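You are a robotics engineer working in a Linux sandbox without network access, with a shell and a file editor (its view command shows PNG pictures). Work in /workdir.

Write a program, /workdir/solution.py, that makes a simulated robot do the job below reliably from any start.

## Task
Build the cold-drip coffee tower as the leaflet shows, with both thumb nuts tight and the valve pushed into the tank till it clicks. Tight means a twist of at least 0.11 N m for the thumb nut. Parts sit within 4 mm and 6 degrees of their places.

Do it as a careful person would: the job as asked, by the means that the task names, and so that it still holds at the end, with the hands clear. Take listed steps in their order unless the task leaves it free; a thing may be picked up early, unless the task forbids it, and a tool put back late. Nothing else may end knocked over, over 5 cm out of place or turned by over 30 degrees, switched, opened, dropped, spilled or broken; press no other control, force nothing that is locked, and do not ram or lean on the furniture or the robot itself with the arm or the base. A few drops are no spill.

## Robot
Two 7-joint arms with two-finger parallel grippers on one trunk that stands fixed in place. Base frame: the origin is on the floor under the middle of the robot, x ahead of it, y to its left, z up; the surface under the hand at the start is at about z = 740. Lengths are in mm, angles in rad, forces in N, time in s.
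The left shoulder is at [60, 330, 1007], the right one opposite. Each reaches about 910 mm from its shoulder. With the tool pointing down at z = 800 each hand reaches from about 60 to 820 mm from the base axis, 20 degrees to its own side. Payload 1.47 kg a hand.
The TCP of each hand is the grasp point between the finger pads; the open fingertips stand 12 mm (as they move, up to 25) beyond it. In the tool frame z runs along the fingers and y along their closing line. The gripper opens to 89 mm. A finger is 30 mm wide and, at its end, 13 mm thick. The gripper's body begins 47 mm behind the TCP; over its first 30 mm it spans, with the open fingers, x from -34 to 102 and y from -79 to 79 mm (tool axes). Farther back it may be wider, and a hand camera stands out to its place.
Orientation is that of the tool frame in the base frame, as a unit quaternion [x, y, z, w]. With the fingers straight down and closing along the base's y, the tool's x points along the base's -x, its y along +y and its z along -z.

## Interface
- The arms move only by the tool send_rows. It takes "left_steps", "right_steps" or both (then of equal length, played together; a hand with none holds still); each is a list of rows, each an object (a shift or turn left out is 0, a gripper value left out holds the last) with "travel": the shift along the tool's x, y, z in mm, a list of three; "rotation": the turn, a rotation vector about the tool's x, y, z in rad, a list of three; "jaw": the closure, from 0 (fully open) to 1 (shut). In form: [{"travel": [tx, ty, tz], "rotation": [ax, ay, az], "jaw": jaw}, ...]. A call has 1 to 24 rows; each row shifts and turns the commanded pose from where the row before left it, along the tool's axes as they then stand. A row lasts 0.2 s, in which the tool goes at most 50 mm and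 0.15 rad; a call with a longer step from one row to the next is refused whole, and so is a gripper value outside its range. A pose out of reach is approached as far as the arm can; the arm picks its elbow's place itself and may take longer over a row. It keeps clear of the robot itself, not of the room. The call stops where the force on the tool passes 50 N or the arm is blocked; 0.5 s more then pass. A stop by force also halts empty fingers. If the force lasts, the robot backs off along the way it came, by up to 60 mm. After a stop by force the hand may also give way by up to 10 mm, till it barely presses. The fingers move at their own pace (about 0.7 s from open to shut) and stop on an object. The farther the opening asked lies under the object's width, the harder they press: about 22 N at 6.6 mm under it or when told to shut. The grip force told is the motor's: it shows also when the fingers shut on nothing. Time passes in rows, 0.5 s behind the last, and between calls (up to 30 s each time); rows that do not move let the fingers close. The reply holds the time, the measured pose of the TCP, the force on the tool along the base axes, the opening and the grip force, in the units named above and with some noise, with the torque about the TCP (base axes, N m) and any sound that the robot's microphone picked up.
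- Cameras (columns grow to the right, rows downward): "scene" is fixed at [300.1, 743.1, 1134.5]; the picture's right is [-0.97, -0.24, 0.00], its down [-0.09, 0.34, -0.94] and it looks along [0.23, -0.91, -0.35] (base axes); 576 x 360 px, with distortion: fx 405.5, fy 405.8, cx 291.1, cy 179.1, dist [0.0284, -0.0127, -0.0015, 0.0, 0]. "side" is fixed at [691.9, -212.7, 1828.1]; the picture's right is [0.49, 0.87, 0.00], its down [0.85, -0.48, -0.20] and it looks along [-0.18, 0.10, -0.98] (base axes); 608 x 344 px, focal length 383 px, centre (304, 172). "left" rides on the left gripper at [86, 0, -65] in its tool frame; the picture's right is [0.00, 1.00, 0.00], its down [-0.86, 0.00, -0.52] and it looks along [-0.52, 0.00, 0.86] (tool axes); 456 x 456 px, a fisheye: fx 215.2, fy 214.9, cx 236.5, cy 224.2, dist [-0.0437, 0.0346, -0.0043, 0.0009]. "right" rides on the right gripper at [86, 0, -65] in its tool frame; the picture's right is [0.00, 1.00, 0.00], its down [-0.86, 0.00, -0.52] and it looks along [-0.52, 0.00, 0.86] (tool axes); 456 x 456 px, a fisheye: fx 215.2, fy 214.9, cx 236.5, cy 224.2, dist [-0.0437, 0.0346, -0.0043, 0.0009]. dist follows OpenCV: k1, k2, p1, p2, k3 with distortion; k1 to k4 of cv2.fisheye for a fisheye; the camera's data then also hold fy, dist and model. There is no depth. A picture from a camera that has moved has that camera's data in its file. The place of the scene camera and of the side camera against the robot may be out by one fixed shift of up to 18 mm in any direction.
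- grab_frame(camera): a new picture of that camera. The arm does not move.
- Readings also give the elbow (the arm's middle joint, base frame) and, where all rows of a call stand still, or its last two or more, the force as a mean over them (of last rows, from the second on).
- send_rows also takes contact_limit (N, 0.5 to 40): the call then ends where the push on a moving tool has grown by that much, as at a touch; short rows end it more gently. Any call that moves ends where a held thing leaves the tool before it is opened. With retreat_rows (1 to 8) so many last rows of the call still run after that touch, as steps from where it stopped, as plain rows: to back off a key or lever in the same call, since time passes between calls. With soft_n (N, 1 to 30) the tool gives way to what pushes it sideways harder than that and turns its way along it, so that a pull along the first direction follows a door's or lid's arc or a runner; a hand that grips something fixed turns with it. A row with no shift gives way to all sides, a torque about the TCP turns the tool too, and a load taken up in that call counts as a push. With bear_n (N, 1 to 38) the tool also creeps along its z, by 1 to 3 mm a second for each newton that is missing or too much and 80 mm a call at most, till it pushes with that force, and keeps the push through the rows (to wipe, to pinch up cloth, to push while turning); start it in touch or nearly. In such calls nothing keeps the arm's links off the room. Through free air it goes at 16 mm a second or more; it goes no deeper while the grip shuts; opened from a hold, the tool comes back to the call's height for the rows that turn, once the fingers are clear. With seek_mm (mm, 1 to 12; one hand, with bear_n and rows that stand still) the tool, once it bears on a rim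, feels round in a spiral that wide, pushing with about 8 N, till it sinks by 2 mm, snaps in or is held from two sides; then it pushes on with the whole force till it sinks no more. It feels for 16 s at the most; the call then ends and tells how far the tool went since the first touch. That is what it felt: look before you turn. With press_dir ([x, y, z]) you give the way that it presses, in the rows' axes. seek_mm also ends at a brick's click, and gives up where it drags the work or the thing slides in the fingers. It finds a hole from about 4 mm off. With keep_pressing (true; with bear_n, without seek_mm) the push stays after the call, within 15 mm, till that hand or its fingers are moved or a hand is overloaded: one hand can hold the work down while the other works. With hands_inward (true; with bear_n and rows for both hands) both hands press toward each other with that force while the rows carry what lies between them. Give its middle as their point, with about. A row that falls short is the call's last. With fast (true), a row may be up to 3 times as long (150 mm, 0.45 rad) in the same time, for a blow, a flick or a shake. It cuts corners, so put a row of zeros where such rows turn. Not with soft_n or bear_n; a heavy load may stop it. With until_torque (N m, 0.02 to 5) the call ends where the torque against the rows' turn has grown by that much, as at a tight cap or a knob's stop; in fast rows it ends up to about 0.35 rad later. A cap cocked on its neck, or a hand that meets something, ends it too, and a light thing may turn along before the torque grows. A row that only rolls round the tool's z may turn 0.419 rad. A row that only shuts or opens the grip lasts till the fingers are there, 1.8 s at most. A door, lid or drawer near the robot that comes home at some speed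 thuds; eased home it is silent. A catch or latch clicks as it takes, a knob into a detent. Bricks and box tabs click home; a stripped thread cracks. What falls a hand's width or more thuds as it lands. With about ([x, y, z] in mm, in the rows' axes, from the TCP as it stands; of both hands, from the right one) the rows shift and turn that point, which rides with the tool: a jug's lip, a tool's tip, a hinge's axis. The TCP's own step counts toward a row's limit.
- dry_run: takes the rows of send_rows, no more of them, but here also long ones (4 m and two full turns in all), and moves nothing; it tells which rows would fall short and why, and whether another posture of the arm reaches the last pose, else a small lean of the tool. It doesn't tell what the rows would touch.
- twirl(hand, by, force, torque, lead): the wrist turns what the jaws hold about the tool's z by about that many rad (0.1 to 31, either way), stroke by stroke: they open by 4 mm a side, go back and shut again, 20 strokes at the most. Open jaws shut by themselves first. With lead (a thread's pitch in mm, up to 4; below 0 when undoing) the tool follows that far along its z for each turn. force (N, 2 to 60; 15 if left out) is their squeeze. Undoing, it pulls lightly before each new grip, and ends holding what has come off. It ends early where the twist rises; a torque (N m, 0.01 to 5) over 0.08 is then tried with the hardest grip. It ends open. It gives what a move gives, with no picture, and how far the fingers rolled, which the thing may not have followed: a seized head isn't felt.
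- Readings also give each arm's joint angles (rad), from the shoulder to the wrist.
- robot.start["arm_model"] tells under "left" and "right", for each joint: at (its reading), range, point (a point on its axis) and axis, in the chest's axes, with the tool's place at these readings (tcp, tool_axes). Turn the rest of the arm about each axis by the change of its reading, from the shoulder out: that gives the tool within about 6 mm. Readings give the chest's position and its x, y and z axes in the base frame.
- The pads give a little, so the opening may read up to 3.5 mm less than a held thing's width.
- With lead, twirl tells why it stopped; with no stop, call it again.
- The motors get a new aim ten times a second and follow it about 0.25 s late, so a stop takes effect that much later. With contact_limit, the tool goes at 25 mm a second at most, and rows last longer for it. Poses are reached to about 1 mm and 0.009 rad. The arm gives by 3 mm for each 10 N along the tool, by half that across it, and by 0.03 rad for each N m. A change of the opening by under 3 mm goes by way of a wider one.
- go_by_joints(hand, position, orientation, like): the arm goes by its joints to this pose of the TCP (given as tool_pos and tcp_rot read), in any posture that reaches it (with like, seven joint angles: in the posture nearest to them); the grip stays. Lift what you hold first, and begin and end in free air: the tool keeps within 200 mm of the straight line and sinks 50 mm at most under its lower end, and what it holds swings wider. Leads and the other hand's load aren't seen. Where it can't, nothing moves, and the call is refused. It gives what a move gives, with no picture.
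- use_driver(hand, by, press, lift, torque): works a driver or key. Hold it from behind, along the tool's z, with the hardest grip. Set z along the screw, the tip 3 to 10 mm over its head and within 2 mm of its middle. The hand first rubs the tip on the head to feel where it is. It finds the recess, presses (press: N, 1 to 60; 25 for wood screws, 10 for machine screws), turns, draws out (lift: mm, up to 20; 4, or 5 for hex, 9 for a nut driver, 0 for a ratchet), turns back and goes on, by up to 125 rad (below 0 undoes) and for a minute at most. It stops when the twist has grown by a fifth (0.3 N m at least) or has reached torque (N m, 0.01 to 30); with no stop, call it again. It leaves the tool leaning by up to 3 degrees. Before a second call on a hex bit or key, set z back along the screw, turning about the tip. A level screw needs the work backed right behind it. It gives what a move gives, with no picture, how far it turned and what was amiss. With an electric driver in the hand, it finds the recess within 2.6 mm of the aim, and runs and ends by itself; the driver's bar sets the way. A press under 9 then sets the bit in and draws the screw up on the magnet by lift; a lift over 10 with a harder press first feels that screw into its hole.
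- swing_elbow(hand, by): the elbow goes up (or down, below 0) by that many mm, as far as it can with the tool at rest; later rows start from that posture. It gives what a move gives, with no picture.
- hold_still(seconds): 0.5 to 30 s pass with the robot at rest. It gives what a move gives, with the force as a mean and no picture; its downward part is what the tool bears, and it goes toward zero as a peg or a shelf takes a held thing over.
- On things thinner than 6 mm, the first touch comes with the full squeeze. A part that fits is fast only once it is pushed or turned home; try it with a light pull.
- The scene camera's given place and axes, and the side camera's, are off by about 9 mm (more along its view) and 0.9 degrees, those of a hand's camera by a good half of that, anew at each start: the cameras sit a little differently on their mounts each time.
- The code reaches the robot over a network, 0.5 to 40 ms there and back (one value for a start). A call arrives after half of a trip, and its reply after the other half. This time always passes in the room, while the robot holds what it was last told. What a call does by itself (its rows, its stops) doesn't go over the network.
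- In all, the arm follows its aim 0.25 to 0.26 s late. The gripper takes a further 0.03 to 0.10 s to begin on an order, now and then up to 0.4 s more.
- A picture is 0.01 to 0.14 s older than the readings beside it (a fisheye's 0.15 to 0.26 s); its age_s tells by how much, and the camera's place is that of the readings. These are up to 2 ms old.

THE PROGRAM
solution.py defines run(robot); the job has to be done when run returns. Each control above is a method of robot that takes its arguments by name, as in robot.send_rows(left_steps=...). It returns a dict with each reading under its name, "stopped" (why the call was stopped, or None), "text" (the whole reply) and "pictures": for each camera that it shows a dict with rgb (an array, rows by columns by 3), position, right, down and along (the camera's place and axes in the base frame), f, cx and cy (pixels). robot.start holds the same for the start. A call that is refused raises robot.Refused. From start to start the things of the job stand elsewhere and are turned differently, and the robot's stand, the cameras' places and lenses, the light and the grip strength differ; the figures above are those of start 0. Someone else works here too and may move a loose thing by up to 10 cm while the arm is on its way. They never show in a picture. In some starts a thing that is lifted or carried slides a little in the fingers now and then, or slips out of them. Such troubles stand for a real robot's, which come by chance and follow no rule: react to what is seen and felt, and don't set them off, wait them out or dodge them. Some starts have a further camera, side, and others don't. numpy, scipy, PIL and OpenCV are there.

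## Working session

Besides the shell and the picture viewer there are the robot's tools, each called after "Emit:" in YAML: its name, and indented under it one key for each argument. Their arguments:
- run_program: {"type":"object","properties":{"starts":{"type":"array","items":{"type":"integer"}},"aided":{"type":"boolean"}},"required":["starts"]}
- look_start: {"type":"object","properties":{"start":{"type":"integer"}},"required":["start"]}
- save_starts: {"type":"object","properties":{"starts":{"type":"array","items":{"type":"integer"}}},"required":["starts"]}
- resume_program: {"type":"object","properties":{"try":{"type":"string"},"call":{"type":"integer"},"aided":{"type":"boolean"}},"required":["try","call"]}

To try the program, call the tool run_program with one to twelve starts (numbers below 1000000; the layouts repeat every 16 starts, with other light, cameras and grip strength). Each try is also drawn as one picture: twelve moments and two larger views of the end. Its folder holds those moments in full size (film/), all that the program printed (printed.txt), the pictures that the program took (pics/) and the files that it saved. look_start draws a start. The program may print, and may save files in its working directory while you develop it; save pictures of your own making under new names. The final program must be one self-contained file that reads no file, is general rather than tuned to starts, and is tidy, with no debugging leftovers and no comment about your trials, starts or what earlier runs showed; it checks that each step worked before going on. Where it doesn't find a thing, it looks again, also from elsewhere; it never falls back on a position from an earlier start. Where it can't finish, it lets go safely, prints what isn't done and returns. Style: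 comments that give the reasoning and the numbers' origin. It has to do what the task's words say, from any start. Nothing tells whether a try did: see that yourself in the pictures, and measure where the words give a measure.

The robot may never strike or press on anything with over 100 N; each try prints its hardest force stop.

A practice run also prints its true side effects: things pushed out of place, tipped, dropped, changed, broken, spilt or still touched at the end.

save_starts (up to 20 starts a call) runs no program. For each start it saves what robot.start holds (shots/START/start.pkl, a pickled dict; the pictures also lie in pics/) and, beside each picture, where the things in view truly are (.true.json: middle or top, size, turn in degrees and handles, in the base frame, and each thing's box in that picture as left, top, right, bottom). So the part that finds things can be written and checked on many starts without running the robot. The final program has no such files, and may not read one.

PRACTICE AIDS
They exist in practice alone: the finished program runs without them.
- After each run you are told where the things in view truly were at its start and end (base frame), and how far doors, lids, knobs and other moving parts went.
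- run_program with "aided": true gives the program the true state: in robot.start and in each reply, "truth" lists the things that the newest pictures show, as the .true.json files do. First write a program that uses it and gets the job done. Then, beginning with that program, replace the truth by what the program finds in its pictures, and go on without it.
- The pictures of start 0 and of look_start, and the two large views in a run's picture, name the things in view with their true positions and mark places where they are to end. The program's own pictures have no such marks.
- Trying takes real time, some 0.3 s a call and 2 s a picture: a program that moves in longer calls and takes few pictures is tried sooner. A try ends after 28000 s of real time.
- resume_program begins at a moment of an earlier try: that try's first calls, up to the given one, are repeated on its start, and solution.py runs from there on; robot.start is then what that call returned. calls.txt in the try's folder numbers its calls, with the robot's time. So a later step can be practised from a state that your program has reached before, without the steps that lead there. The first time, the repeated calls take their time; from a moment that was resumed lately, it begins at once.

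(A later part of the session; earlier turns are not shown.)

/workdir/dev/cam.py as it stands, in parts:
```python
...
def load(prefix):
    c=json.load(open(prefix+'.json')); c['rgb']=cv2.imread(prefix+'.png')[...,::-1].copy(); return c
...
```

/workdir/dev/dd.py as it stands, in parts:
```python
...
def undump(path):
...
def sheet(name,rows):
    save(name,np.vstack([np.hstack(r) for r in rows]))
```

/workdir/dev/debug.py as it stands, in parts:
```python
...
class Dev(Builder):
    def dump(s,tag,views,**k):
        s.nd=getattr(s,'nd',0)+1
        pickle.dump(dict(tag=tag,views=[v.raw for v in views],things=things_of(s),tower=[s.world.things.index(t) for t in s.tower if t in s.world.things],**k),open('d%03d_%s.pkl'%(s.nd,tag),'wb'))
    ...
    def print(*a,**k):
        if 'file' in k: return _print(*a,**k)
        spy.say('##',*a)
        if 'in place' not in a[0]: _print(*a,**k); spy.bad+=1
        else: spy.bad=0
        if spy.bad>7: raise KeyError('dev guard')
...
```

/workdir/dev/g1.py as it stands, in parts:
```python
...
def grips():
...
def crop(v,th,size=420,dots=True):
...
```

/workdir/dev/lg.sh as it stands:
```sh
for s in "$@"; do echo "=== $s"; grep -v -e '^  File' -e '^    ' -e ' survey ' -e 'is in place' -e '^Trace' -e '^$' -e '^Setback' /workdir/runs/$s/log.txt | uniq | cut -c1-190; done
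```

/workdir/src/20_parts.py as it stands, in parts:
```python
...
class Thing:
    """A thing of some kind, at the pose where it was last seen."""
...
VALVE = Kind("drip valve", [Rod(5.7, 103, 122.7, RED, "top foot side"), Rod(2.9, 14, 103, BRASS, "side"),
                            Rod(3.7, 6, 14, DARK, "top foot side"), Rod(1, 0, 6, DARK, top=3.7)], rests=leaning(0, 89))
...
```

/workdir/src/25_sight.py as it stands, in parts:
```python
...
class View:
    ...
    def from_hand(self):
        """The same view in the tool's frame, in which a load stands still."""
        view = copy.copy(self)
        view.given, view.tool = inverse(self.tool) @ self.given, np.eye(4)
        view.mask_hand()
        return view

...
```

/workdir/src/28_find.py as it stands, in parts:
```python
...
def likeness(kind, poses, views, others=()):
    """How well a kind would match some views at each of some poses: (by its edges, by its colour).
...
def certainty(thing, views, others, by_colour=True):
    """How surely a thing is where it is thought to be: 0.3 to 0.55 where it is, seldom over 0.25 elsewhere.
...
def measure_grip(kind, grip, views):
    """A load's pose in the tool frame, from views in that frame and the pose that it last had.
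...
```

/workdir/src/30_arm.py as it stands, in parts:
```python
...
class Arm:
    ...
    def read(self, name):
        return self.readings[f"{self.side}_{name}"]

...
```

Emit:
resume_program:
  try: "026_start29"
  call: 800
  aided: true

```text
start 29: the program ran to its end; ended at 2534 s after 519 calls; force stops 0; side effects: none; picture: runs/028_start29/film.png
truly, at the start (base frame, mm): drip stand middle [587.0, -181.0, 864.0], turned 52.0 degrees; small carafe middle [627.0, -563.0, 783.0], turned -150.0 degrees; oak shelf middle [643.0, 84.0, 765.0], turned -91.0 degrees; grounds chamber middle [739.0, -154.0, 775.0], turned -138.0 degrees; filter disc middle [459.0, -380.0, 763.0], turned 132.0 degrees; drip spreader middle [549.0, -405.0, 756.0], turned -137.0 degrees; black shelf middle [738.0, 83.0, 765.0], turned -91.0 degrees; water tank middle [795.0, -472.0, 788.0], turned -41.0 degrees; tank lid middle [538.0, 102.0, 756.0], turned -173.0 degrees; thumb nut middle [693.0, 211.0, 754.0], turned -108.0 degrees; thumb nut middle [471.0, 241.0, 749.0], turned -173.0 degrees; drip valve middle [688.0, -493.0, 809.0], turned -92.0 degrees; shelf board middle [628.0, 85.0, 750.0], turned -91.0 degrees
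truly, at the end (base frame, mm): drip stand middle [587.0, -182.0, 864.0], turned 51.0 degrees; small carafe middle [587.0, -182.0, 799.0], turned -147.0 degrees; oak shelf middle [587.0, -181.0, 880.0], turned 51.0 degrees; grounds chamber middle [587.0, -180.0, 885.0], turned -83.0 degrees; filter disc middle [459.0, -380.0, 763.0], turned 132.0 degrees; drip spreader middle [549.0, -405.0, 756.0], turned -137.0 degrees; black shelf middle [727.0, -269.0, 745.0], turned -175.0 degrees; water tank middle [587.0, -181.0, 955.0], turned 35.0 degrees; tank lid middle [554.0, 61.0, 756.0], turned -175.0 degrees; thumb nut middle [19.0, -221.0, 58.0], turned -69.0 degrees; thumb nut middle [545.0, -233.0, 985.0], turned 123.0 degrees; drip valve middle [701.0, -581.0, 749.0], turned 169.0 degrees; glassware board middle [631.0, -431.0, 762.0], turned -92.0 degrees; tower leaflet middle [911.0, -170.0, 873.0], turned -90.0 degrees
Looking for the thumb nut again.
Setback: the thumb nut has left the fingers.
Looking for the thumb nut again.
Looking for the tank lid again.
Setback: the thumb nut has left the fingers.
Looking for the thumb nut again.
Setback: the drip valve can't be put in its place as it is held.
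Looking for the drip valve again.
e 1821, in mount
    arm, stop = self.take(part, self.seat_of(step, step.release))
                ~~~~~~~~~^^^^^^^^^^^^^^^^^^^^^^^^^^^^^^^^^^^^^^^^
  File "solution.py", line 1842, in take
    self.find_again(thing, views)
    ~~~~~~~~~~~~~~~^^^^^^^^^^^^^^
  File "solution.py", line 2197, in find_again
    try: super().find_again(thing,views)
         ~~~~~~~~~~~~~~~~~~^^^^^^^^^^^^^
  File "solution.py", line 1688, in find_again
    print(f"Looking for the {thing.kind.name} again.")
    ~~~~~^^^^^^^^^^^^^^^^^^^^^^^^^^^^^^^^^^^^^^^^^^^^^
  File "solution.py", line 2251, in print
    if spy.bad>7: raise KeyError('dev guard')
                  ^^^^^^^^^^^^^^^^^^^^^^^^^^^
KeyError: 'dev guard'
```

```bash
cd /workdir; cat runs/028_start29/log.txt | grep -v -e astray -e adopt | cut -c1-180 | head -120
```

```text
803 0 == thumb nut
815 1348   confirm False 3 [(0.13, 0), (0.08, 180)] err [ -12.7 -349.1    0.1] tilt 180/180
815 1348   stray thumb nut err [ -12.7 -349.1    0.1] tilt 180/180
815 1348 ## Looking for the thumb nut again.
915 1533   found again thumb nut [671. 251. 749.] err [0.6 1.4 0.1] tilt 180/180
924 1575   confirm True 3 [(0.24, 0), (0.22, 90), (0.5, 180), (0.36, 91)] err [0.1 2.  0.1] tilt 180/180
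924 1575   grasp left slant 150 roll 0 hold [ 17.5   0.  -11.1] cost -9.4 [ 0.   0.5  0.1  2.  -0.9  0.2 -2.9]
929 1584   held gap 24.8
929 1584   set down [563.9   0.  761.7]
930 1587     send_rows stopped in row 8 (left hand): the held thing left the tool; the commanded pose is now the measured one
930 1587 ## Setback: the thumb nut has left the fingers.
932 1589 ## Looking for the thumb nut again.
951 1622   found again thumb nut [662. 275. 749.] err [0.6 1.6 0.1] tilt 180/180
972 1657   tower True 6  c 0.48 err [-0.   0.7 -0. ] tilt 0/0 yaw -0.1 | host err [-0.   0.7 -0. ] tilt 0/0 yaw -0.1
972 1657 == thumb nut
982 1705   confirm True 3 [(0.22, 0), (0.31, 88), (0.53, 180), (0.19, 89)] err [-0.2  1.7  0.1] tilt 180/180
982 1705   grasp left slant 150 roll 0 hold [ 17.5   0.  -11.1] cost -9.7 [-0.   0.7  0.3  1.5 -0.8  1.2 -1.8]
987 1713   held gap 25.3
987 1713   set down [563.9   0.  761.7]
991 1722   grip change [0. 0. 0.] [0. 0. 0.] c 0.20 err [-0.4 -0.1 -1.5] tilt 80/80 | prior err [-0.4 -0.1 -1.5] tilt 80/80
993 1725   let go: off plan [ 0.3 -0.7 -2.8] pokes [18.8]
1006 1776   confirm True 3 [(0.38, 0), (0.39, 91), (0.25, 180), (0.26, 92)] err [1.1 0.2 1. ] tilt 91/90
1015 1819   confirm True 3 [(0.37, 0), (0.32, 89), (0.22, 180), (0.23, 90)] err [ 5.9  0.4 -2.9] tilt 0/90
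1015 1819   stray tank lid err [-15.2  42.    0.6] tilt 0/0
1015 1819 ## Looking for the tank lid again.
1015 1819   found again tank lid [554.  62. 757.] err [0.2 0.6 0.6] tilt 0/0
1025 1843   confirm True 3 [(0.32, 0), (0.45, 91), (0.23, 180), (0.25, 89)] err [-0.2 -0.8  0. ] tilt 91/90
1035 1892   confirm True 3 [(0.36, 0), (0.34, 90), (0.23, 180), (0.24, 90)] err [0.7 0.1 0.6] tilt 91/90
1035 1892   grasp left slant 75 roll 0 hold [19.1  0.  16.9] cost -4.2 [0.4 0.7 0.1 1.3 0.1 1.4 1.3]
1040 1902   held gap 24.0
1042 1908     send_rows heard: thud, thud, thud
1042 1908     send_rows stopped in row 7 (left hand): the held thing left the tool; the commanded pose is now the measured one
1042 1908 ## Setback: the thumb nut has left the fingers.
1044 1910 ## Looking for the thumb nut again.
1141 2085   found again thumb nut [472. 242. 749.] err [1.3 1.4 0.1] tilt 0/0
1161 2118   tower True 6  c 0.46 err [ 0.1  0.7 -0. ] tilt 0/0 yaw -0.2 | host err [ 0.1  0.7 -0. ] tilt 0/0 yaw -0.2
1161 2118 == thumb nut
1170 2134   confirm True 3 [(0.43, 0), (0.21, 180)] err [0.6 0.5 0.1] tilt 0/0
1170 2134   grasp right slant -0 roll 0 hold [-0.   0.  26.4] cost -7.9 [ 0.6  1.1  0.6  0.9 -0.6  1.3 -2.1]
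1175 2143   held gap 24.7
1185 2159   grip change [0. 0. 0.] [0. 0. 0.] c 0.29 err [ 0.2 -0.  -0.2] tilt 0/0 | prior err [ 0.2 -0.  -0.2] tilt 0/0
1185 2159   tower True 3  c 0.34 err [-0.2  1.1 -0. ] tilt 0/0 yaw 0.1 | host err [-0.2  1.1 -0. ] tilt 0/0 yaw 0.1
1189 2176   felt grip [0. 0. 0.] [247.9]
1192 2180   let go: off plan [ 0.2 -0.3 -0. ] pokes [241.7]
1203 2193   tower True 3  c 0.45 err [ 0.   1.3 -0. ] tilt 0/0 yaw -0.3 | host err [ 0.   1.3 -0. ] tilt 0/0 yaw -0.3
1203 2193   seat [0.31 0.48 0.43] err [ 0.6 -0.5  0.3] tilt 1/0 z 242.2 cpu 421
1203 2193 == tighten
1207 2249     twirl fingers rolled: 14.992
1209 2308     twirl fingers rolled: 14.992
1211 2354     twirl fingers rolled: 7.784
1211 2354     twirl stopped: the twist at the wrist rose to the torque asked for
1221 2366   tower True 3  c 0.42 err [-0.5  0.8 -0. ] tilt 0/0 yaw 0.6 | host err [-0.5  0.8 -0. ] tilt 0/0 yaw 0.6
1221 2366   seat [0.51 0.43 0.23] err [ 0.5 -0.   0. ] tilt 1/0 z 235.9 cpu 423
1221 2366   nut err [ 0.5 -0.   0. ] tilt 1/0 z 235.9
1221 2366 == water tank
1230 2385   confirm True 3 [(0.39, 0)] err [ 0.5 -1.1  0.6] tilt 0/0
1230 2385   grasp right slant 15 roll 0 hold [ 5.5  0.  79.7] cost -9.9 [-0.2  0.7  0.1  1.5 -0.1  0.7 -0.7]
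1235 2395   held gap 58.0
1245 2412   grip change [0. 0. 0.] [0. 0. 0.] c 0.11 err [0.5 1.3 1.3] tilt 0/0 | prior err [0.5 1.3 1.3] tilt 0/0
1245 2412   tower True 3  c 0.40 err [-0.4  1.  -0. ] tilt 0/0 yaw 0.3 | host err [-140.5   88.3  226. ] tilt 0/180 yaw -44.4
1248 2419   let go: off plan [-0.5  0.7 -2.1] pokes [206.9]
1259 2433   tower True 3  c 0.46 err [-0.5  1.1 -0. ] tilt 0/0 yaw 0.4 | host err [-140.5   88.7  226. ] tilt 0/180 yaw -44.4
1259 2433   seat [0.19 0.17] err [ 0.1  1.2 44.3] tilt 1/3 z 210.7 cpu 432
1259 2433 == drip valve
1268 2447   confirm True 3 [(0.43, 0)] err [ 0.5 -1.   0.3] tilt 0/0
1268 2447   grasp right slant -0 roll 0 hold [  5.    0.  126.4] cost -10.8 [-0.4  0.5  0.2  1.5 -0.1  1.1 -1. ]
1273 2455   held gap 11.6
1283 2474   grip change [-7.9 -0.   5.8] [-0.  -0.4 -0. ] c 0.47 err [ 2.2 -8.5 -7.2] tilt 0/0 | prior err [ 0.  -0.9 -1.4] tilt 0/0
1283 2474   tower True 3  c 0.45 err [-0.5  1.5 -0. ] tilt 0/0 yaw 0.5 | host err [ 0.3  1.6 44.3] tilt 1/3
1283 2474 ## Setback: the drip valve can't be put in its place as it is held.
1283 2474   set down [ 688.5 -494.   748. ]
1286 2481   grip change [ 3.2  0.1 -1.5] [-0.   2.1  0. ] c 0.46 err [ 0.9 -5.  -5.5] tilt 2/0 | prior err [ 1.6 -8.1 -7. ] tilt 0/0
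1288 2486   let go: off plan [-0.6  0.5 29.3] pokes [37.3]
1310 2518   tower True 6  c 0.45 err [-0.3  1.2 -0. ] tilt 0/0 yaw 0.4 | host err [-0.3  1.2 -0. ] tilt 0/0 yaw 0.4
1310 2518 == drip valve
1319 2534   confirm False 3 [] err [-12.5  87.   60.3] tilt 0/93
1319 2534 ## Looking for the drip valve again.
1319 2534 Traceback (most recent call last):
  File "solution.py", line 2264, in run
    b.persist(b.carry_out,step)
    ~~~~~~~~~^^^^^^^^^^^^^^^^^^
  File "solution.py", line 1780, in persist
    return action(*arguments)
  File "solution.py", line 1769, in carry_out
    self.mount(step)
    ~~~~~~~~~~^^^^^^
  File "solution.py", line 2234, in mount
    return super().mount(step)
           ~~~~~~~~~~~~~^^^^^^
  File "solution.py", line 1821, in mount
    arm, stop = self.take(part, self.seat_of(step, step.release))
                ~~~~~~~~~^^^^^^^^^^^^^^^^^^^^^^^^^^^^^^^^^^^^^^^^
  File "solution.py", line 1842, in take
    self.find_again(thing, views)
    ~~~~~~~~~~~~~~~^^^^^^^^^^^^^^
  File "solution.py", line 2197, in find_again
    try: super().find_again(thing,views)
         ~~~~~~~~~~~~~~~~~~^^^^^^^^^^^^^
  File "solution.py", line 1688, in find_again
    print(f"Looking for the {thing.kind.name} again.")
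    ~~~~~^^^^^^^^^^^^^^^^^^^^^^^^^^^^^^^^^^^^^^^^^^^^^
  File "solution.py", line 2251, in print
    if spy.bad>7: raise KeyError('dev guard')
                  ^^^^^^^^^^^^^^^^^^^^^^^^^^^
KeyError: 'dev guard'
```

```bash
cd /workdir; cat dev/h5.py; echo; sed -n 1,60p dev/g6.py; ls runs/028_start29/*grip*; for r in runs/026_*; do awk '/== drip valve/{f=1} f&&/grip change/{print FILENAME, $0; exit}' $r/log.txt; done | cut -c1-200
```

```text
exec(open("/workdir/dev/g1.py").read().rsplit("if __name__",1)[0])
R={}
for f,k,e,a in grips():
    d,views,things=undump(f); g=views[0].load.pose; vs=[v.from_hand() for v in views]
    if np.linalg.norm(e)>4 and abs(a)<10:
        m=measure_grip(k,g,vs); print(f[14:33],k.name,len(vs),'prior',e,'now',(m-g)[:3,3]+e,'c %.2f'%certainty(Thing(k,m),vs,[],False))
    elif np.linalg.norm(e)<2:
        m=measure_grip(k,g,vs); R.setdefault(k.name,[]).append((np.linalg.norm((m-g)[:3,3]+e),certainty(Thing(k,m),vs,[],False)))
for n,r in R.items(): r=np.array(r); print(n,len(r),np.sort(r[:,0])[-4:],np.sort(r[:,1])[:4])

exec(open("/workdir/dev/g1.py").read().rsplit("if __name__",1)[0])
def terr(th,views):
    c=[t for v in views for t in v.truth if NAMES.get(t['name']) is th.kind]
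    if not c: return None,0
    t=min(c,key=lambda t:np.linalg.norm(th.middle-t['centre'])); return th.middle-t['centre'],t['tilt']
if __name__=='__main__':
  R={}; n={}
  for f in sorted(f for p in sys.argv[1:] for f in glob.glob('/workdir/runs/%s/d*_confirm.pkl'%p)):
    d=pickle.load(open(f,'rb')); key=f[:-17],d['things'][d['i']][0]; n[key]=n.get(key,0)+1
    if n[key]>6: continue
    d,views,things=undump(f); th=things[d['i']]; e0,_=terr(th,views)
    if e0 is None: continue
    log.clear(); t0=time.time(); m,s=find_close(th,views,[t for t in things if t is not th]); e,tilt=terr(s,views); e=np.linalg.norm(e); a=abs(lean_of(s.pose)-tilt)
    there=np.linalg.norm(e0)<12
    if there and (e>1.8 or a>3 or m<.28) or not there and m>.2: print(f[14:33],th.kind.name,'there' if there else 'gone','m %.2f e %.1f tilt %.0f/%d'%(m,e,lean_of(s.pose),tilt),[(round(float(m),2),round(lean_of(x.pose))) for m,x in log])
    if there: R.setdefault(th.kind.name,[]).append((m,e,a,time.time()-t0))
  for k,r in R.items(): r=np.array(r); print('%-16s'%k,len(r),'m %.2f-%.2f e %.1f/%.1f t %.1f'%(r[:,0].min(),r[:,0].max(),r[:,1].mean(),r[:,1].max(),r[:,3].mean()))
runs/028_start29/d007_grip.pkl
runs/028_start29/d016_grip.pkl
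runs/028_start29/d021_grip.pkl
runs/028_start29/d025_grip.pkl
runs/028_start29/d027_grip.pkl
runs/026_start30/log.txt 565 1202   grip change [0. 0. 0.] [0. 0. 0.] c 0.49 err [-0.2 -0.6 -0.6] tilt 0/0 | prior err [-0.2 -0.6 -0.6] tilt 0/0
runs/026_start32/log.txt 596 1276   grip change [0. 0. 0.] [0. 0. 0.] c 0.41 err [0.1 0.8 0.1] tilt 0/0 | prior err [0.1 0.8 0.1] tilt 0/0
runs/026_start35/log.txt 538 1224   grip change [-3.8  0.1  3.6] [0. 1. 0.] c 0.49 err [-0.9  2.4 -3.3] tilt 1/0 | prior err [ 0.2 -1.2  0.3] tilt 0/0
runs/026_start37/log.txt 688 1538   grip change [0. 0. 0.] [0. 0. 0.] c 0.40 err [-0.6 -0.7 -0.5] tilt 22/22 | prior err [-0.6 -0.7 -0.5] tilt 22/22
runs/026_start39/log.txt 634 1382   grip change [0. 0. 0.] [0. 0. 0.] c 0.43 err [ 0.7 -0.4 -0. ] tilt 12/12 | prior err [ 0.7 -0.4 -0. ] tilt 12/12
runs/026_start40/log.txt 658 1361   grip change [0. 0. 0.] [0. 0. 0.] c 0.44 err [ 0.4 -1.3  2.6] tilt 12/12 | prior err [ 0.4 -1.3  2.6] tilt 12/12
runs/026_start42/log.txt 620 1299   grip change [0. 0. 0.] [0. 0. 0.] c 0.50 err [ 0.1 -0.3 -0.1] tilt 0/0 | prior err [ 0.1 -0.3 -0.1] tilt 0/0
runs/026_start44/log.txt 534 1208   grip change [0. 0. 0.] [0. 0. 0.] c 0.44 err [0.1 0.1 0.1] tilt 0/0 | prior err [0.1 0.1 0.1] tilt 0/0
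runs/026_start45/log.txt 607 1282   grip change [0. 0. 0.] [0. 0. 0.] c 0.46 err [-0.4 -0.7 -0.5] tilt 0/0 | prior err [-0.4 -0.7 -0.5] tilt 0/0
```

```bash
cd /workdir; export OMP_NUM_THREADS=1 OPENBLAS_NUM_THREADS=1; cat dev/g1.py | head -50; cat dev/dd.py | head -60; grep -n "^def " dev/base.py dev/lab.py dev/data.py
```

```text
exec(open('/workdir/dev/dd.py').read())
def grips():
    out=[]
    for f in sorted(glob.glob('/workdir/runs/0[2-9]*/d*_grip.pkl')):
        d=pickle.load(open(f,'rb')); r=d['views'][0]
        if r.get('load'):
            k=NAMES[r['load'][0]]; P=r['tool']@r['load'][1]; m=P[:3,:3]@k.middle+P[:3,3]
            c=[t for t in r['truth'] if NAMES.get(t['name']) is k]
            if c:
                t=min(c,key=lambda t:np.linalg.norm(m-t['centre'])); e=r['tool'][:3,:3].T@(m-t['centre'])
                out.append((f,k,e,lean_of(P)-t['tilt']))
    return out
def crop(v,th,size=420,dots=True):
    p=v.pixels(carry(th.pose,th.kind.skin)); c=(p.min(0)+p.max(0))/2; h=(p.max(0)-p.min(0)).max()/2+12
    g=(np.arange(size)-size/2+.5)*2*h/size; uv=np.dstack(np.meshgrid(g+c[0],g+c[1])).astype(np.float32)
    im=cv2.remap(np.clip(v.rgb/v.camera.white*210,0,255).astype(np.uint8),uv,None,cv2.INTER_CUBIC)
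    e=carry(inverse(th.pose),v.pose[None,:3,3]); o,sh=th.kind.outline(e[None]); ok=sh[0]&~th.kind.hides(o[0,:,:3],e)
    P=carry(th.pose,o[0,ok,:3]); fr=v.cells(P)[2]
    for q,f in zip(v.pixels(P),fr):
        if dots: cv2.circle(im,tuple(int(x) for x in (q-c)/(2*h)*size+size/2),1,(0,255,0) if f else (255,0,255),-1)
    return im
if __name__=='__main__':
    G=grips(); rows=[]
    for name in sys.argv[1:]:
        g=[x for x in G if name in x[1].name and np.linalg.norm(x[2])<1.5][:3]; row=[]
        for i,(f,k,e,a) in enumerate((g*3)[:3]):
            print(f,e); d,views,things=undump(f); v=views[i%len(views)]; row.append(crop(v.from_hand(),v.load))
        rows.append(row)
    sheet('a',rows)
"loads dumps of the dev build"
exec(open('/workdir/dev/t14.py').read().split("if __name__")[0])
def undump(path):
    d=pickle.load(open(path if path[0]=='/' else '/workdir/runs/'+path,'rb')); cams={}; views=[]
    for r in d['views']:
        p=dict(r['pic']); p['rgb']=cv2.imdecode(p['rgb'],1)
        cam=cams.setdefault(r['side'],Camera(p))
        if r['white'] is not None: cam.mount,cam.white=r['mount'],r['white']
        v=View(cam,p,r['tool'],r['gap']); v.truth=r['truth']; v.side=r['side']; v.load=r['load'] and Thing(NAMES[r['load'][0]],r['load'][1]); views.append(v)
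    for v in views: v.develop(v.load)
    things=[Thing(NAMES[n],p) for n,p in d['things'] if n]
    return d,views,things
def sheet(name,rows):
    save(name,np.vstack([np.hstack(r) for r in rows]))
dev/base.py:3:def down(yaw=0.0):
dev/base.py:36:def cam_pose(target,az,tilt,dist):
dev/lab.py:26:def tool(p,yaw=0,tilt=0):
dev/lab.py:29:def look(target,az,tilt,d,top=False):
dev/data.py:6:def save(n,rgb,gain=1.0): cv2.imwrite('/workdir/view/'+n+'.png',np.clip(rgb[...,::-1]*gain,0,255).astype(np.uint8))
dev/data.py:9:def views_of(log):
dev/data.py:16:def true_thing(t):
dev/data.py:22:def true_things(views):
dev/data.py:30:def load(path,tags='good'):
dev/data.py:41:def best_truth(t,views,others):
```

```bash
cd /workdir; export OMP_NUM_THREADS=1 OPENBLAS_NUM_THREADS=1; cat > /tmp/t5.py <<'EOF'
exec(open("/workdir/dev/g1.py").read().rsplit("if __name__",1)[0])
rows=[]
for f in ['028_start29/d025_grip.pkl']+[g for g in sorted(glob.glob('/workdir/runs/026_start35/d*grip.pkl')) if pickle.load(open(g,'rb'))['views'][0]['load'][0]=='drip valve']:
    d,views,things=undump(f); vs=[v.from_hand() for v in views]; g=views[0].load.pose; m=measure_grip(VALVE,g,vs); print(f,(m-g)[:3,3],likeness(VALVE,np.array([g,m]),vs)[0],[certainty(Thing(VALVE,p),vs,[]) for p in (g,m)])
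    rows.append([crop(vs[0],Thing(VALVE,g),480),crop(vs[0],Thing(VALVE,m),480),crop(vs[1],Thing(VALVE,g),480,False)])
sheet('a',rows)
EOF
python /tmp/t5.py
```

```text
028_start29/d025_grip.pkl [-8.37 -0.01  5.8 ] [0.25 0.32] [0.3997741040288902, 0.47473623761193345]
/workdir/runs/026_start35/d043_grip.pkl [-2.69  0.13  3.64] [0.3  0.34] [0.425474653559319, 0.4869502895353429]
```

View /workdir/view/a.png

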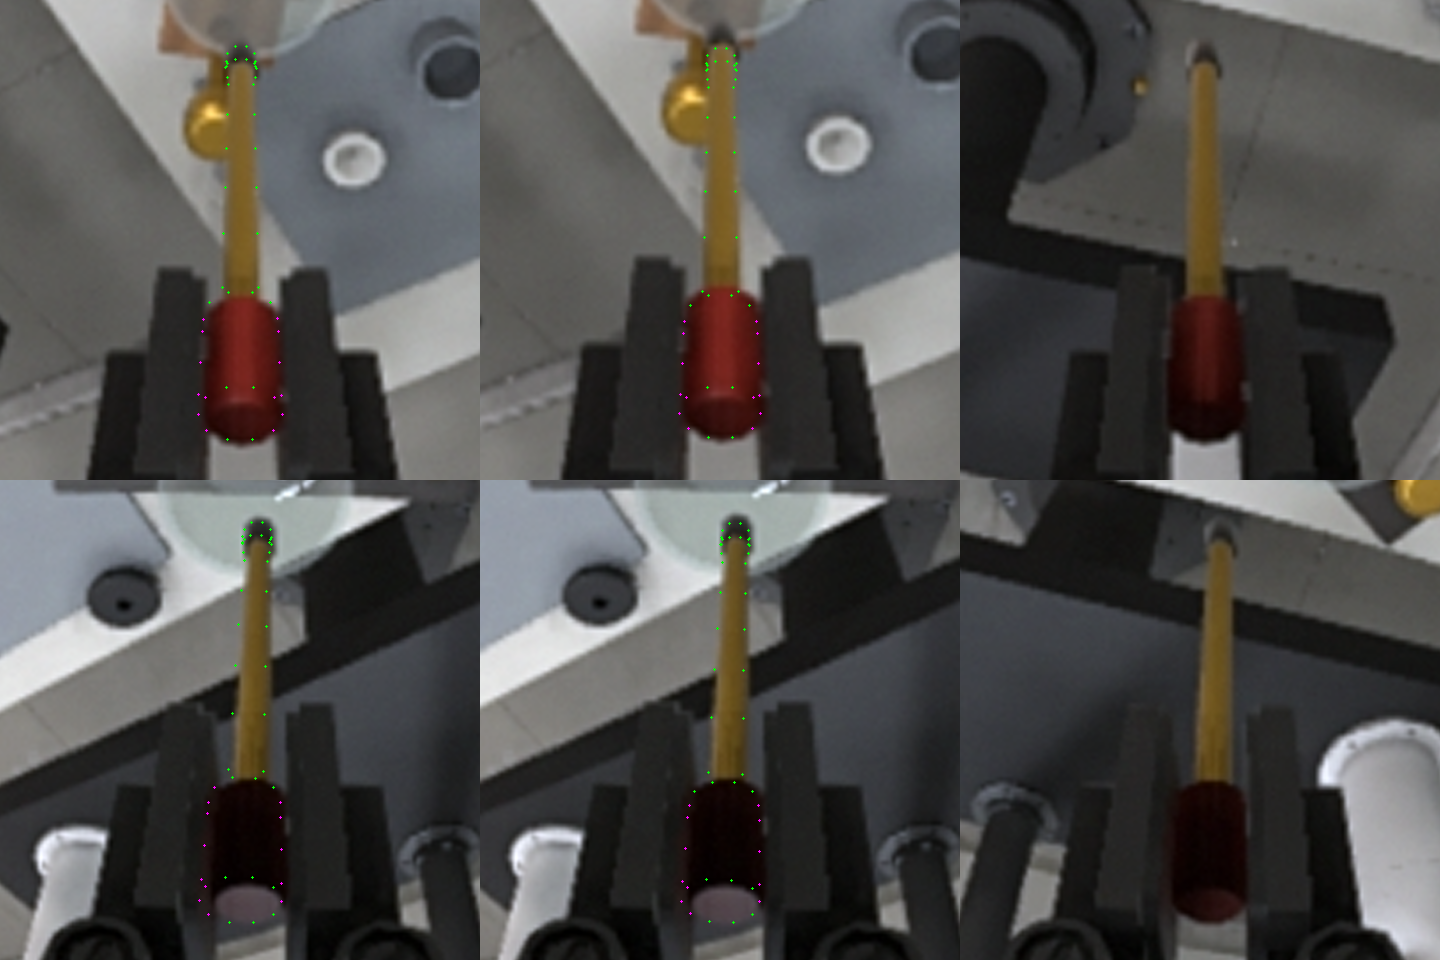

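```bash
cd /workdir; export OMP_NUM_THREADS=1 OPENBLAS_NUM_THREADS=1; cat > /tmp/t6.py <<'EOF'
exec(open("/workdir/dev/g1.py").read().rsplit("if __name__",1)[0])
G=grips(); pickle.dump([(f,k.name,e,a) for f,k,e,a in G],open('/tmp/G.pkl','wb')); print(len(G))
for f,k,e,a in G:
    if np.linalg.norm(e)>2.8:
        d=pickle.load(open(f,'rb')); g=d['views'][0]['load'][1]; ax=g[:3,2]; side=np.cross([0,1,0],ax)
        print(f[14:38],'%-16s'%k.name,len(d['views']),'down %.1f side %.1f y %.1f'%(e@ax,e@side,e[1]),'dlean %.0f'%a,'slant %.0f'%math.degrees(math.acos(-ax[2])))
EOF
python /tmp/t6.py
```

```text
413
021_start19/d013_grip.pk grounds chamber  3 down 3.9 side 0.0 y -0.2 dlean -1 slant 30
021_start23/d066_grip.pk drip valve       1 down 6.1 side 2.6 y -0.1 dlean -3 slant 12
021_start23/d071_grip.pk drip valve       1 down -1.3 side 4.0 y 0.6 dlean -1 slant 21
021_start25/d021_grip.pk drip spreader    1 down -4.9 side -0.4 y -0.1 dlean -1 slant 0
021_start26/d043_grip.pk water tank       1 down 3.3 side -1.6 y 0.2 dlean -1 slant 1
021_start26/d051_grip.pk drip valve       1 down -2.5 side 2.3 y 0.6 dlean -2 slant 0
021_start26/d056_grip.pk drip valve       3 down -2.3 side -11.6 y -0.1 dlean -13 slant 45
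021_start26/d058_grip.pk drip valve       1 down -15.9 side -24.2 y 0.5 dlean -27 slant 43
021_start26/d061_grip.pk drip valve       3 down -8.2 side -9.2 y -0.1 dlean -11 slant 45
021_start26/d063_grip.pk drip valve       1 down -9.3 side -12.8 y -0.1 dlean -16 slant 45
022_start25/d009_grip.pk oak shelf        3 down 2.7 side 0.7 y 0.1 dlean -3 slant 0
023_start17/d040_grip.pk black shelf      3 down 5.7 side -0.2 y -0.1 dlean 0 slant 0
023_start20/d008_grip.pk carafe           3 down 22.6 side 0.9 y -0.1 dlean 0 slant 0
023_start20/d010_grip.pk carafe           1 down 18.2 side -3.7 y 0.0 dlean 0 slant 1
023_start20/d032_grip.pk black shelf      3 down 3.2 side -3.0 y 0.2 dlean -1 slant 30
023_start20/d046_grip.pk thumb nut        3 down 3.8 side -0.6 y 0.3 dlean -178 slant 0
023_start20/d048_grip.pk thumb nut        1 down 0.7 side 3.3 y 0.5 dlean -179 slant 0
023_start20/d052_grip.pk thumb nut        3 down 2.8 side -0.1 y 0.7 dlean -179 slant 0
023_start21/d042_grip.pk water tank       3 down 20.0 side -0.2 y 0.6 dlean -1 slant 0
023_start22/d038_grip.pk water tank       3 down 6.2 side -0.1 y -0.3 dlean 0 slant 0
023_start29/d004_grip.pk carafe           3 down 5.3 side -0.1 y 0.1 dlean 0 slant 0
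023_start35/d039_grip.pk thumb nut        3 down 3.3 side 1.0 y 0.2 dlean -178 slant 30
023_start35/d041_grip.pk thumb nut        1 down -0.1 side 4.4 y -0.1 dlean 3 slant 30
023_start41/d024_grip.pk black shelf      3 down 6.2 side -0.5 y -0.0 dlean -1 slant 0
026_start20/d027_grip.pk black shelf      3 down 5.1 side 1.3 y -0.0 dlean -5 slant 0
026_start29/d004_grip.pk carafe           3 down 15.1 side -5.7 y 0.6 dlean -1 slant 0
026_start29/d020_grip.pk drip spreader    3 down -4.8 side -1.0 y 0.0 dlean -1 slant 0
026_start29/d031_grip.pk black shelf      3 down 4.6 side -0.0 y -0.3 dlean -4 slant 0
026_start32/d016_grip.pk filter disc      3 down 3.6 side 0.1 y -0.0 dlean 0 slant 0
026_start35/d024_grip.pk black shelf      3 down 5.4 side 2.1 y 0.2 dlean -1 slant 0
026_start40/d049_grip.pk drip valve       3 down 3.1 side -0.6 y 1.0 dlean 0 slant 15
026_start42/d024_grip.pk black shelf      3 down 3.7 side 0.9 y -0.1 dlean 0 slant 0
028_start29/d027_grip.pk drip valve       1 down -7.0 side 8.2 y -0.5 dlean 0 slant 0
```

```bash
cd /workdir; bash dev/lg.sh 026_start29 | sed -n 1,75p | cut -c1-220
```

```text
=== 026_start29
24 39     adopt
80 144     adopt
91 179     astray right [-1.25 -0.55  1.06  2.02  0.72  1.32  1.97] [ 0.05 -0.21  0.04  2.06  0.2   1.1   2.36] 1.3
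94 183     astray right [-1.9  -0.52  1.89  1.48  0.25  1.42  1.31] [ 0.34  0.25 -0.04  1.49 -0.26  1.42  1.64] 1.2
101 194     adopt
109 203   tower True 6  c 0.52 err [0.5 0.2 0. ] tilt 0/0 yaw -0.4 | host err [0.5 0.2 0. ] tilt 0/0 yaw -0.4
109 203 == reach
109 203 == carafe
118 215   confirm True 3 [(0.36, 16)] err [-0.1 -0.3  0. ] tilt 17/18
118 215   grasp right slant -0 roll 0 hold [-0.   0.  58.6] cost -10.7 [-0.5  0.7 -0.2  1.4  0.4  1.2 -2.3]
123 224   held gap 54.7
133 241   grip change [-5.4  0.  14.8] [ 0.1  0.3 -0. ] c 0.42 err [ 0.4  0.1 -0.5] tilt 1/1 | prior err [ 0.4  5.4 14.4] tilt 0/1
133 241   tower True 3  c 0.36 err [0.5 0.5 0. ] tilt 0/0 yaw -0.3 | host err [0.5 0.5 0. ] tilt 0/0 yaw -0.3
136 252   let go: off plan [ 0.3 -0.9  0.4] pokes [22.4]
147 267   tower True 3  c 0.47 err [0.3 0.3 0. ] tilt 0/0 yaw -0.2 | host err [0.3 0.3 0. ] tilt 0/0 yaw -0.2
147 267   seat [0.54 0.42] err [0.3 0.1 0.5] tilt 0/0 z 22.0 cpu 43
147 267 == reach
147 267 == oak shelf
157 283   confirm True 3 [(0.51, 0)] err [0.1 0.1 0.5] tilt 0/0 yaw 0.1
157 283   grasp right slant -0 roll 0 hold [-16.    0.   17.7] cost -8.1 [ 0.9  1.  -0.3  1.   0.3  1.2  2.2]
162 291   held gap 58.0
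172 307   grip change [0. 0. 0.] [0. 0. 0.] c 0.29 err [ 0.6  1.3 -0.4] tilt 0/1 yaw -0.2 | prior err [ 0.6  1.3 -0.4] tilt 0/1 yaw -0.2
172 307   tower True 3  c 0.48 err [0.4 0.3 0. ] tilt 0/0 yaw -0.4 | host err [0.4 0.3 0. ] tilt 0/0 yaw -0.4
176 319   let go: off plan [ 0.7  0.1 -0.3] pokes [134.7]
187 332   tower True 3  c 0.42 err [0.5 0.2 0. ] tilt 0/0 yaw -0.2 | host err [0.5 0.2 0. ] tilt 0/0 yaw -0.2
187 332   seat [0.49 0.  ] err [ 0.7 -0.   1. ] tilt 0/0 yaw -0.3 z 135.5 cpu 48
187 332 == grounds chamber
196 347   confirm True 3 [(0.44, 0)] err [-0.2 -0.8  0. ] tilt 0/0
196 347   grasp right slant -0 roll 0 hold [-0.   0.  65.9] cost -4.9 [ 0.3  0.8 -0.1  1.2  0.1  1.1  0.2]
201 357   held gap 39.5
210 372   grip change [0. 0. 0.] [0. 0. 0.] c 0.28 err [0.4 0.  0.3] tilt 0/0 | prior err [0.4 0.  0.3] tilt 0/0
210 372   tower True 3  c 0.46 err [0.5 0.4 0. ] tilt 0/0 yaw -0.1 | host err [0.6 0.2 0.9] tilt 0/0 yaw -0.3
213 378   let go: off plan [ 0.2  0.2 -0.1] pokes [109.9]
224 393   tower True 3  c 0.46 err [0.4 0.3 0. ] tilt 0/0 yaw -0.1 | host err [0.4 0.1 0.8] tilt 0/0 yaw -0.2
224 393   seat [0.57 0.17] err [-0.2  0.1  0.3] tilt 0/0 z 110.3 cpu 55
224 393 == filter disc
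233 409   confirm True 3 [(0.37, 21)] err [ 0.1 -0.9 -0.2] tilt 22/22
233 409   grasp right slant -0 roll 0 hold [-0.   0.  52.4] cost -10.0 [ 0.  -0.2 -0.2  2.9  0.3  0.  -0.5]
238 418   held gap 12.0
248 436   grip change [0. 0. 0.] [0. 0. 0.] c 0.32 err [-0.1  0.4 -0.1] tilt 0/1 | prior err [-0.1  0.4 -0.1] tilt 0/1
248 436   tower True 3  c 0.49 err [0.6 0.1 0. ] tilt 0/0 yaw -0.1 | host err [-0.1 -0.1  0.3] tilt 0/0
251 442   let go: off plan [-0.7  0.5 -2.3] pokes [152.7]
262 455   tower True 3  c 0.47 err [ 0.3 -0.2  0. ] tilt 0/0 yaw -0.2 | host err [0.5 0.1 0.3] tilt 0/0
262 455   seat [0.38 0.2  0.09] err [ 1.1 -0.2 -0.6] tilt 2/0 z 130.4 cpu 60
262 455 == drip spreader
271 469   confirm True 3 [(0.48, 0)] err [-0.4 -0.4  0.7] tilt 0/0
271 469   grasp right slant -0 roll 0 hold [ 5.   0.  29.2] cost -10.9 [-0.1  0.2 -0.1  2.3  0.   0.6  0.3]
276 476   held gap 40.8
285 490   grip change [ 0.6  0.4 -6.4] [ 0.   0.3 -0. ] c 0.19 err [ 0.8 -0.4  1.7] tilt 0/1 | prior err [ 0.1 -0.2 -4.8] tilt 0/1
285 490   tower True 3  c 0.46 err [ 0.4 -0.4  0. ] tilt 0/0 yaw -0.0 | host err [ 0.5 -0.2  0.3] tilt 0/0
458 656 ## Setback: the drip spreader stops 8 mm above its place.
458 656   set down [571.5   0.  748. ]
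461 662   grip change [0. 0. 0.] [0. 0. 0.] c 0.07 err [ 1.6 -0.2  1.1] tilt 0/1 | prior err [ 1.6 -0.2  1.1] tilt 0/1
463 666   let go: off plan [0.8 0.7 1.4] pokes [179.4, 183.0, 179.4, 182.5, 179.6, 182.0, 179.5, 182.7, 179.4, 183.1, 179.6, 182.9, 179.5, 182.3, 180.9, 184.0, 179.8, 182.8, 181.0, 183.5, 17
485 696   tower True 6  c 0.49 err [0.9 0.9 0. ] tilt 0/0 yaw -0.2 | host err [0.9 0.9 0. ] tilt 0/0 yaw -0.2
485 696 == drip spreader
494 710   confirm True 3 [(0.46, 0)] err [ 0.2 -0.9  0.7] tilt 0/0
494 710   grasp right slant -0 roll 0 hold [-5.   0.  30.2] cost -10.8 [ 0.3  0.7  0.2  1.5 -0.2  0.9 -1.2]
499 718   held gap 40.5
508 731   grip change [0. 0. 0.] [0. 0. 0.] c 0.04 err [-0.3 -0.8  0.3] tilt 0/1 | prior err [-0.3 -0.8  0.3] tilt 0/1
508 731   tower True 3  c 0.44 err [1.1 1.3 0. ] tilt 0/0 yaw -0.3 | host err [-0.2 -0.3  0.4] tilt 0/0
511 739   let go: off plan [-0.1  1.3  0. ] pokes [173.0]
522 753   tower True 3  c 0.47 err [0.6 0.9 0. ] tilt 0/0 yaw -0.0 | host err [-0.3  0.1  0.4] tilt 0/0
522 753   seat [0.56 0.29] err [-0.2 -0.3  0.9] tilt 0/0 z 173.3 cpu 74
522 753 == black shelf
532 780   confirm True 3 [(0.36, 0), (0.4, 0), (0.42, 1)] err [-0.   1.4  0.5] tilt 0/0 yaw 0.4
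532 780   grasp left slant -0 roll 0 hold [44.   0.  15.7] cost -6.1 [ 0.1  1.1  0.3  0.8 -0.3  1.2 -2. ]
537 790   held gap 57.7
537 790   set down [643.6  86.4 760. ]
540 792   grip change [0. 0. 0.] [0. 0. 0.] c 0.34 err [0.3 1.5 0.3] tilt 0/0 yaw 0.0 | prior err [0.3 1.5 0.3] tilt 0/0 yaw 0.0
542 796   let go: off plan [ 0.6 -0.1  0.1] pokes [20.2]
555 820   confirm True 3 [(0.42, 0)] err [ 0.1 -0.2  0.5] tilt 0/0 yaw -0.3
555 820   grasp right slant -0 roll 0 hold [ 8.   0.  15.7] cost -7.1 [ 0.4  1.   0.4  1.1 -0.3  1.1 -1.7]
560 828   held gap 58.0
```

```bash
cd /workdir; bash dev/lg.sh 026_start37 | awk '/== thumb nut/{f=1} f' | head -50; bash dev/lg.sh 026_start40 | awk '/== black/{f=1} f' | head -60
```

```text
384 672 == thumb nut
393 692   confirm True 3 [(0.48, 0), (0.23, 180)] err [ 0.2 -0.3  0.1] tilt 0/0
393 692   grasp left slant -0 roll 0 hold [-0.   0.  26.4] cost -10.6 [ 0.7  0.4 -0.7  2.2  0.4  0.7 -0.2]
398 699   held gap 24.7
407 714   grip change [0. 0. 0.] [0. 0. 0.] c 0.39 err [-0.3 -0.6  0.3] tilt 0/0 | prior err [-0.3 -0.6  0.3] tilt 0/0
407 714   tower True 3  c 0.44 err [ 0.3  0.2 -0. ] tilt 0/0 yaw 0.4 | host err [ 0.3  0.2 -0. ] tilt 0/0 yaw 0.4
411 721   felt grip [0. 0. 0.] [247.8]
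414 724   let go: off plan [-0.4 -0.6 -0.2] pokes [241.5]
425 737   tower True 3  c 0.46 err [ 1.   0.1 -0. ] tilt 0/0 yaw 0.4 | host err [ 1.   0.1 -0. ] tilt 0/0 yaw 0.4
425 737   seat [0.46 0.53 0.43] err [ 0.7 -0.2  0.4] tilt 1/0 z 242.3 cpu 95
425 737 == tighten
429 803     twirl fingers rolled: 14.992
431 854     twirl fingers rolled: 14.992
433 899     twirl fingers rolled: 7.592
433 899     twirl stopped: the twist at the wrist rose to the torque asked for
443 910   tower True 3  c 0.45 err [-0.  -0.5 -0. ] tilt 0/0 yaw -0.3 | host err [-0.  -0.5 -0. ] tilt 0/0 yaw -0.3
443 910   seat [0.53 0.42 0.26] err [-0.  -0.6 -0.1] tilt 1/0 z 235.8 cpu 97
443 910   nut err [-0.  -0.6 -0.1] tilt 1/0 z 235.8
443 910 == thumb nut
452 925   confirm True 3 [(0.45, 27), (0.3, 154)] err [-0.1 -1.1  1. ] tilt 27/26
461 936   confirm True 3 [(0.47, 28), (0.32, 152)] err [-0.5 -0.8  0.9] tilt 27/26
461 936   grasp left slant -0 roll 0 hold [-5.   0.  25.4] cost -10.1 [ 0.  -0.1 -0.2  2.9 -0.3 -0.2 -0.6]
466 946   held gap 24.1
467 950     send_rows heard: thud
467 950     astray left [ 0.46  0.37 -0.2   1.72 -0.05  0.94  1.57] [ 0.49  0.55 -0.05  1.08  0.03  1.51  2.01] 206.4
467 950 ## Setback: the thumb nut has left the fingers.
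468 950     send_rows stopped in row 1 (left hand): the held thing left the tool; the commanded pose is now the measured one
469 952 ## Looking for the thumb nut again.
487 977   found again thumb nut [679. 246. 761.] err [ 0.1 -0.7  0.1] tilt 90/90
505 1001   tower True 6  c 0.51 err [ 0.3 -0.4  0. ] tilt 0/0 yaw -0.3 | host err [ 0.3 -0.4  0. ] tilt 0/0 yaw -0.3
505 1001 == thumb nut
514 1043   confirm True 3 [(0.31, 0), (0.31, 88), (0.19, 180), (0.31, 92), (0.37, 19), (0.29, 18), (0.32, 19), (0.25, 165), (0.27, 157), (0.26, 160), (0.18, 162), (0.24, 165), (0.34, 15), (0
523 1087   confirm True 3 [(0.29, 0), (0.43, 90), (0.2, 180), (0.33, 89)] err [ 0.8 -0.6  0.4] tilt 90/90
532 1129   confirm True 3 [(0.38, 0), (0.3, 91), (0.25, 180), (0.32, 89)] err [ 1.3  0.5 -3.9] tilt 0/90
541 1142   confirm True 3 [(0.32, 0), (0.4, 90), (0.17, 180), (0.36, 90)] err [ 0.4 -0.8  0.1] tilt 90/90
541 1142 ## Setback: the thumb nut isn't seen twice in the same place.
562 1174   tower True 6  c 0.50 err [ 0.3 -0.5  0. ] tilt 0/0 yaw -0.3 | host err [ 0.3 -0.5  0. ] tilt 0/0 yaw -0.3
562 1174 == thumb nut
571 1216   confirm True 3 [(0.32, 0), (0.41, 90), (0.19, 180), (0.24, 88)] err [-0.2 -1.  -0.5] tilt 90/90
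571 1216   grasp left slant -60 roll 0 hold [-16.6   0.   20. ] cost -9.5 [ 0.6  0.6 -0.3  1.8 -0.5  0.6  2.4]
576 1224   held gap 24.5
586 1240   grip change [0. 0. 0.] [0. 0. 0.] c 0.22 err [-1.2  0.7  1.2] tilt 39/40 | prior err [-1.2  0.7  1.2] tilt 39/40
586 1240   tower True 3  c 0.43 err [ 0.4 -0.8  0. ] tilt 0/0 yaw -0.3 | host err [ 0.4 -0.8  0. ] tilt 0/0 yaw -0.3
590 1247   felt grip [ 2.3 -0.  -0.7] [249.7]
597 1255   let go: off plan [0.2 2.4 0.2] pokes [246.6, 249.8, 241.9]
608 1268   tower True 3  c 0.43 err [ 0.5 -0.8  0. ] tilt 0/0 yaw -0.2 | host err [ 0.5 -0.8  0. ] tilt 0/0 yaw -0.2
608 1268   seat [0.28 0.46 0.07] err [1.  0.8 0.3] tilt 1/0 z 242.2 cpu 252
608 1268 == tighten
612 1326     twirl fingers rolled: 14.992
614 1386     twirl fingers rolled: 14.992
305 534 == black shelf
316 556   confirm True 3 [(0.43, 0)] err [-0.5 -0.5  0.5] tilt 0/0 yaw -0.3
316 556   grasp left slant -0 roll 0 hold [-0.   0.  15.7] cost -10.2 [ 0.   0.8  0.2  1.4 -0.2  1.  -0.4]
321 564   held gap 58.1
322 567     send_rows stopped in row 11 (left hand): the held thing left the tool; the commanded pose is now the measured one
322 567     astray left [ 0.21  0.49  0.29  1.56 -0.18  1.12  0.  ] [ 0.7   0.67 -0.02  0.91  0.01  1.56  0.69] 263.3
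322 567 ## Setback: the black shelf has left the fingers.
324 569 ## Looking for the black shelf again.
342 595   found again black shelf [648. 112. 765.] err [-0.3 -0.3  0.5] tilt 0/0 yaw -0.3
344 604     astray left [ 0.6  -1.01 -0.55  2.14 -0.48  1.9  -0.93] [-0.35 -0.74 -0.14  2.18 -0.09  1.69 -1.51] 2.0
355 622     astray right [-0.61  0.49  1.34  1.61 -0.42  1.17 -0.23] [ 0.44  0.18  0.01  1.63  0.15  1.12 -0.59] 1.4
358 626     astray right [-0.02  0.61  1.18  1.28 -0.78  1.74 -0.99] [ 0.73  0.35  0.01  1.33 -0.26  1.54 -1.28] 3.0
362 633     adopt
364 634   tower True 6  c 0.54 err [ 0.6 -0.1  0. ] tilt 0/0 yaw 0.4 | host err [ 0.6 -0.1  0. ] tilt 0/0 yaw 0.4
364 634 == black shelf
374 655   confirm True 3 [(0.39, 0)] err [-1.2 -0.2  0.5] tilt 0/0 yaw -0.2
374 655   grasp left slant -0 roll 0 hold [-0.   0.  22.7] cost -10.5 [ 0.8  0.7 -0.6  1.7  0.4  0.9 -0.2]
379 663   held gap 58.1
388 676   grip change [0. 0. 0.] [0. 0. 0.] c 0.32 err [-0.4 -0.4  0.4] tilt 0/0 yaw 0.3 | prior err [-0.4 -0.4  0.4] tilt 0/0 yaw 0.3
388 676   tower True 3  c 0.40 err [-0.3 -1.   0. ] tilt 0/0 yaw 0.4 | host err [-0.3 -1.   0. ] tilt 0/0 yaw 0.4
391 682   let go: off plan [ 0.5  0.4 -0.3] pokes [224.7]
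402 695   tower True 3  c 0.35 err [ 0.3 -1.1  0. ] tilt 0/0 yaw 0.5 | host err [ 0.3 -1.1  0. ] tilt 0/0 yaw 0.5
402 695   seat [0.45 0.17] err [-0.1 -1.4  0.7] tilt 0/0 yaw 0.3 z 225.2 cpu 84
402 695 == thumb nut
404 708     adopt
405 715     astray right [ 0.52  1.03  0.59  1.03 -0.53  1.21 -0.25] [ 0.82  0.96  0.02  1.04 -0.02  1.15 -0.47] 2.4
413 725   confirm True 3 [(0.45, 0), (0.23, 180)] err [0.7 0.  0.1] tilt 0/0
413 725   grasp right slant -0 roll 0 hold [-0.   0.  26.4] cost -9.2 [ 0.3  0.9  0.7  1.3 -0.6  1.1 -1. ]
415 729     adopt
419 735 ## Setback: the fingers shut to 0 mm, which is not the thumb nut's width.
440 768   tower True 6  c 0.49 err [0.7 0.  0. ] tilt 0/0 yaw 0.5 | host err [0.7 0.  0. ] tilt 0/0 yaw 0.5
440 768 == thumb nut
449 782   confirm False 3 [] err [ 65.7 -35.    0.1] tilt 0/0
449 782   stray thumb nut err [ 65.7 -35.    0.1] tilt 0/0
449 782 ## Looking for the thumb nut again.
449 782   found again thumb nut [462. 214. 757.] err [0.3 0.5 0.1] tilt 0/0
458 795   confirm True 3 [(0.46, 0), (0.22, 91), (0.22, 180), (0.25, 91)] err [-0.   0.5  0.1] tilt 0/0
458 795   grasp right slant -0 roll 0 hold [-0.   0.  26.4] cost -10.9 [ 0.7  0.8  0.2  1.2 -0.2  1.1 -2.2]
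463 803   held gap 24.8
473 818   grip change [0. 0. 0.] [0. 0. 0.] c 0.38 err [-0.1 -0.3 -0. ] tilt 0/0 | prior err [-0.1 -0.3 -0. ] tilt 0/0
473 818   tower True 3  c 0.44 err [1.2 0.3 0. ] tilt 0/0 yaw 0.6 | host err [1.2 0.3 0. ] tilt 0/0 yaw 0.6
477 825   felt grip [0. 0. 0.] [247.9]
500 847   let go: off plan [-0.7 -0.4  0.4] pokes [247.2, 249.7, 246.9, 249.9, 247.5, 250.3, 248.1, 251.6, 247.9, 250.5, 242.1]
511 859   tower True 3  c 0.45 err [1.6 0.5 0. ] tilt 0/0 yaw -0.1 | host err [1.6 0.5 0. ] tilt 0/0 yaw -0.1
511 859   seat [0.41 0.49 0.42] err [1.1 0.2 0.5] tilt 1/0 z 242.4 cpu 96
511 859 == tighten
515 916     twirl fingers rolled: 14.992
517 968     twirl fingers rolled: 14.992
519 1013     twirl fingers rolled: 7.854
519 1013     twirl stopped: the twist at the wrist rose to the torque asked for
529 1025   tower True 3  c 0.42 err [ 0.3 -0.1  0. ] tilt 0/0 yaw 0.5 | host err [ 0.3 -0.1  0. ] tilt 0/0 yaw 0.5
529 1025   seat [0.48 0.43 0.23] err [0.1 0.1 0.2] tilt 1/0 z 236.1 cpu 97
529 1025   nut err [0.1 0.1 0.2] tilt 1/0 z 236.1
529 1025 == thumb nut
538 1037   confirm True 3 [(0.42, 27), (0.33, 89), (0.27, 153), (0.24, 90)] err [0.1 0.1 0.2] tilt 27/27
538 1037   grasp right slant -0 roll 0 hold [-5.   0.  25.4] cost -10.4 [ 1.1  0.5  0.1  1.9 -0.9  0.6  1.8]
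543 1045   held gap 25.0
553 1060   grip change [0. 0. 0.] [0. 0. 0.] c 0.36 err [ 0.3 -0.   0.7] tilt 0/0 | prior err [ 0.3 -0.   0.7] tilt 0/0
553 1060   tower True 3  c 0.39 err [ 0.5 -0.4  0. ] tilt 0/0 yaw 0.6 | host err [ 0.5 -0.4  0. ] tilt 0/0 yaw 0.6
557 1066   felt grip [0. 0. 0.] [248.4]
```

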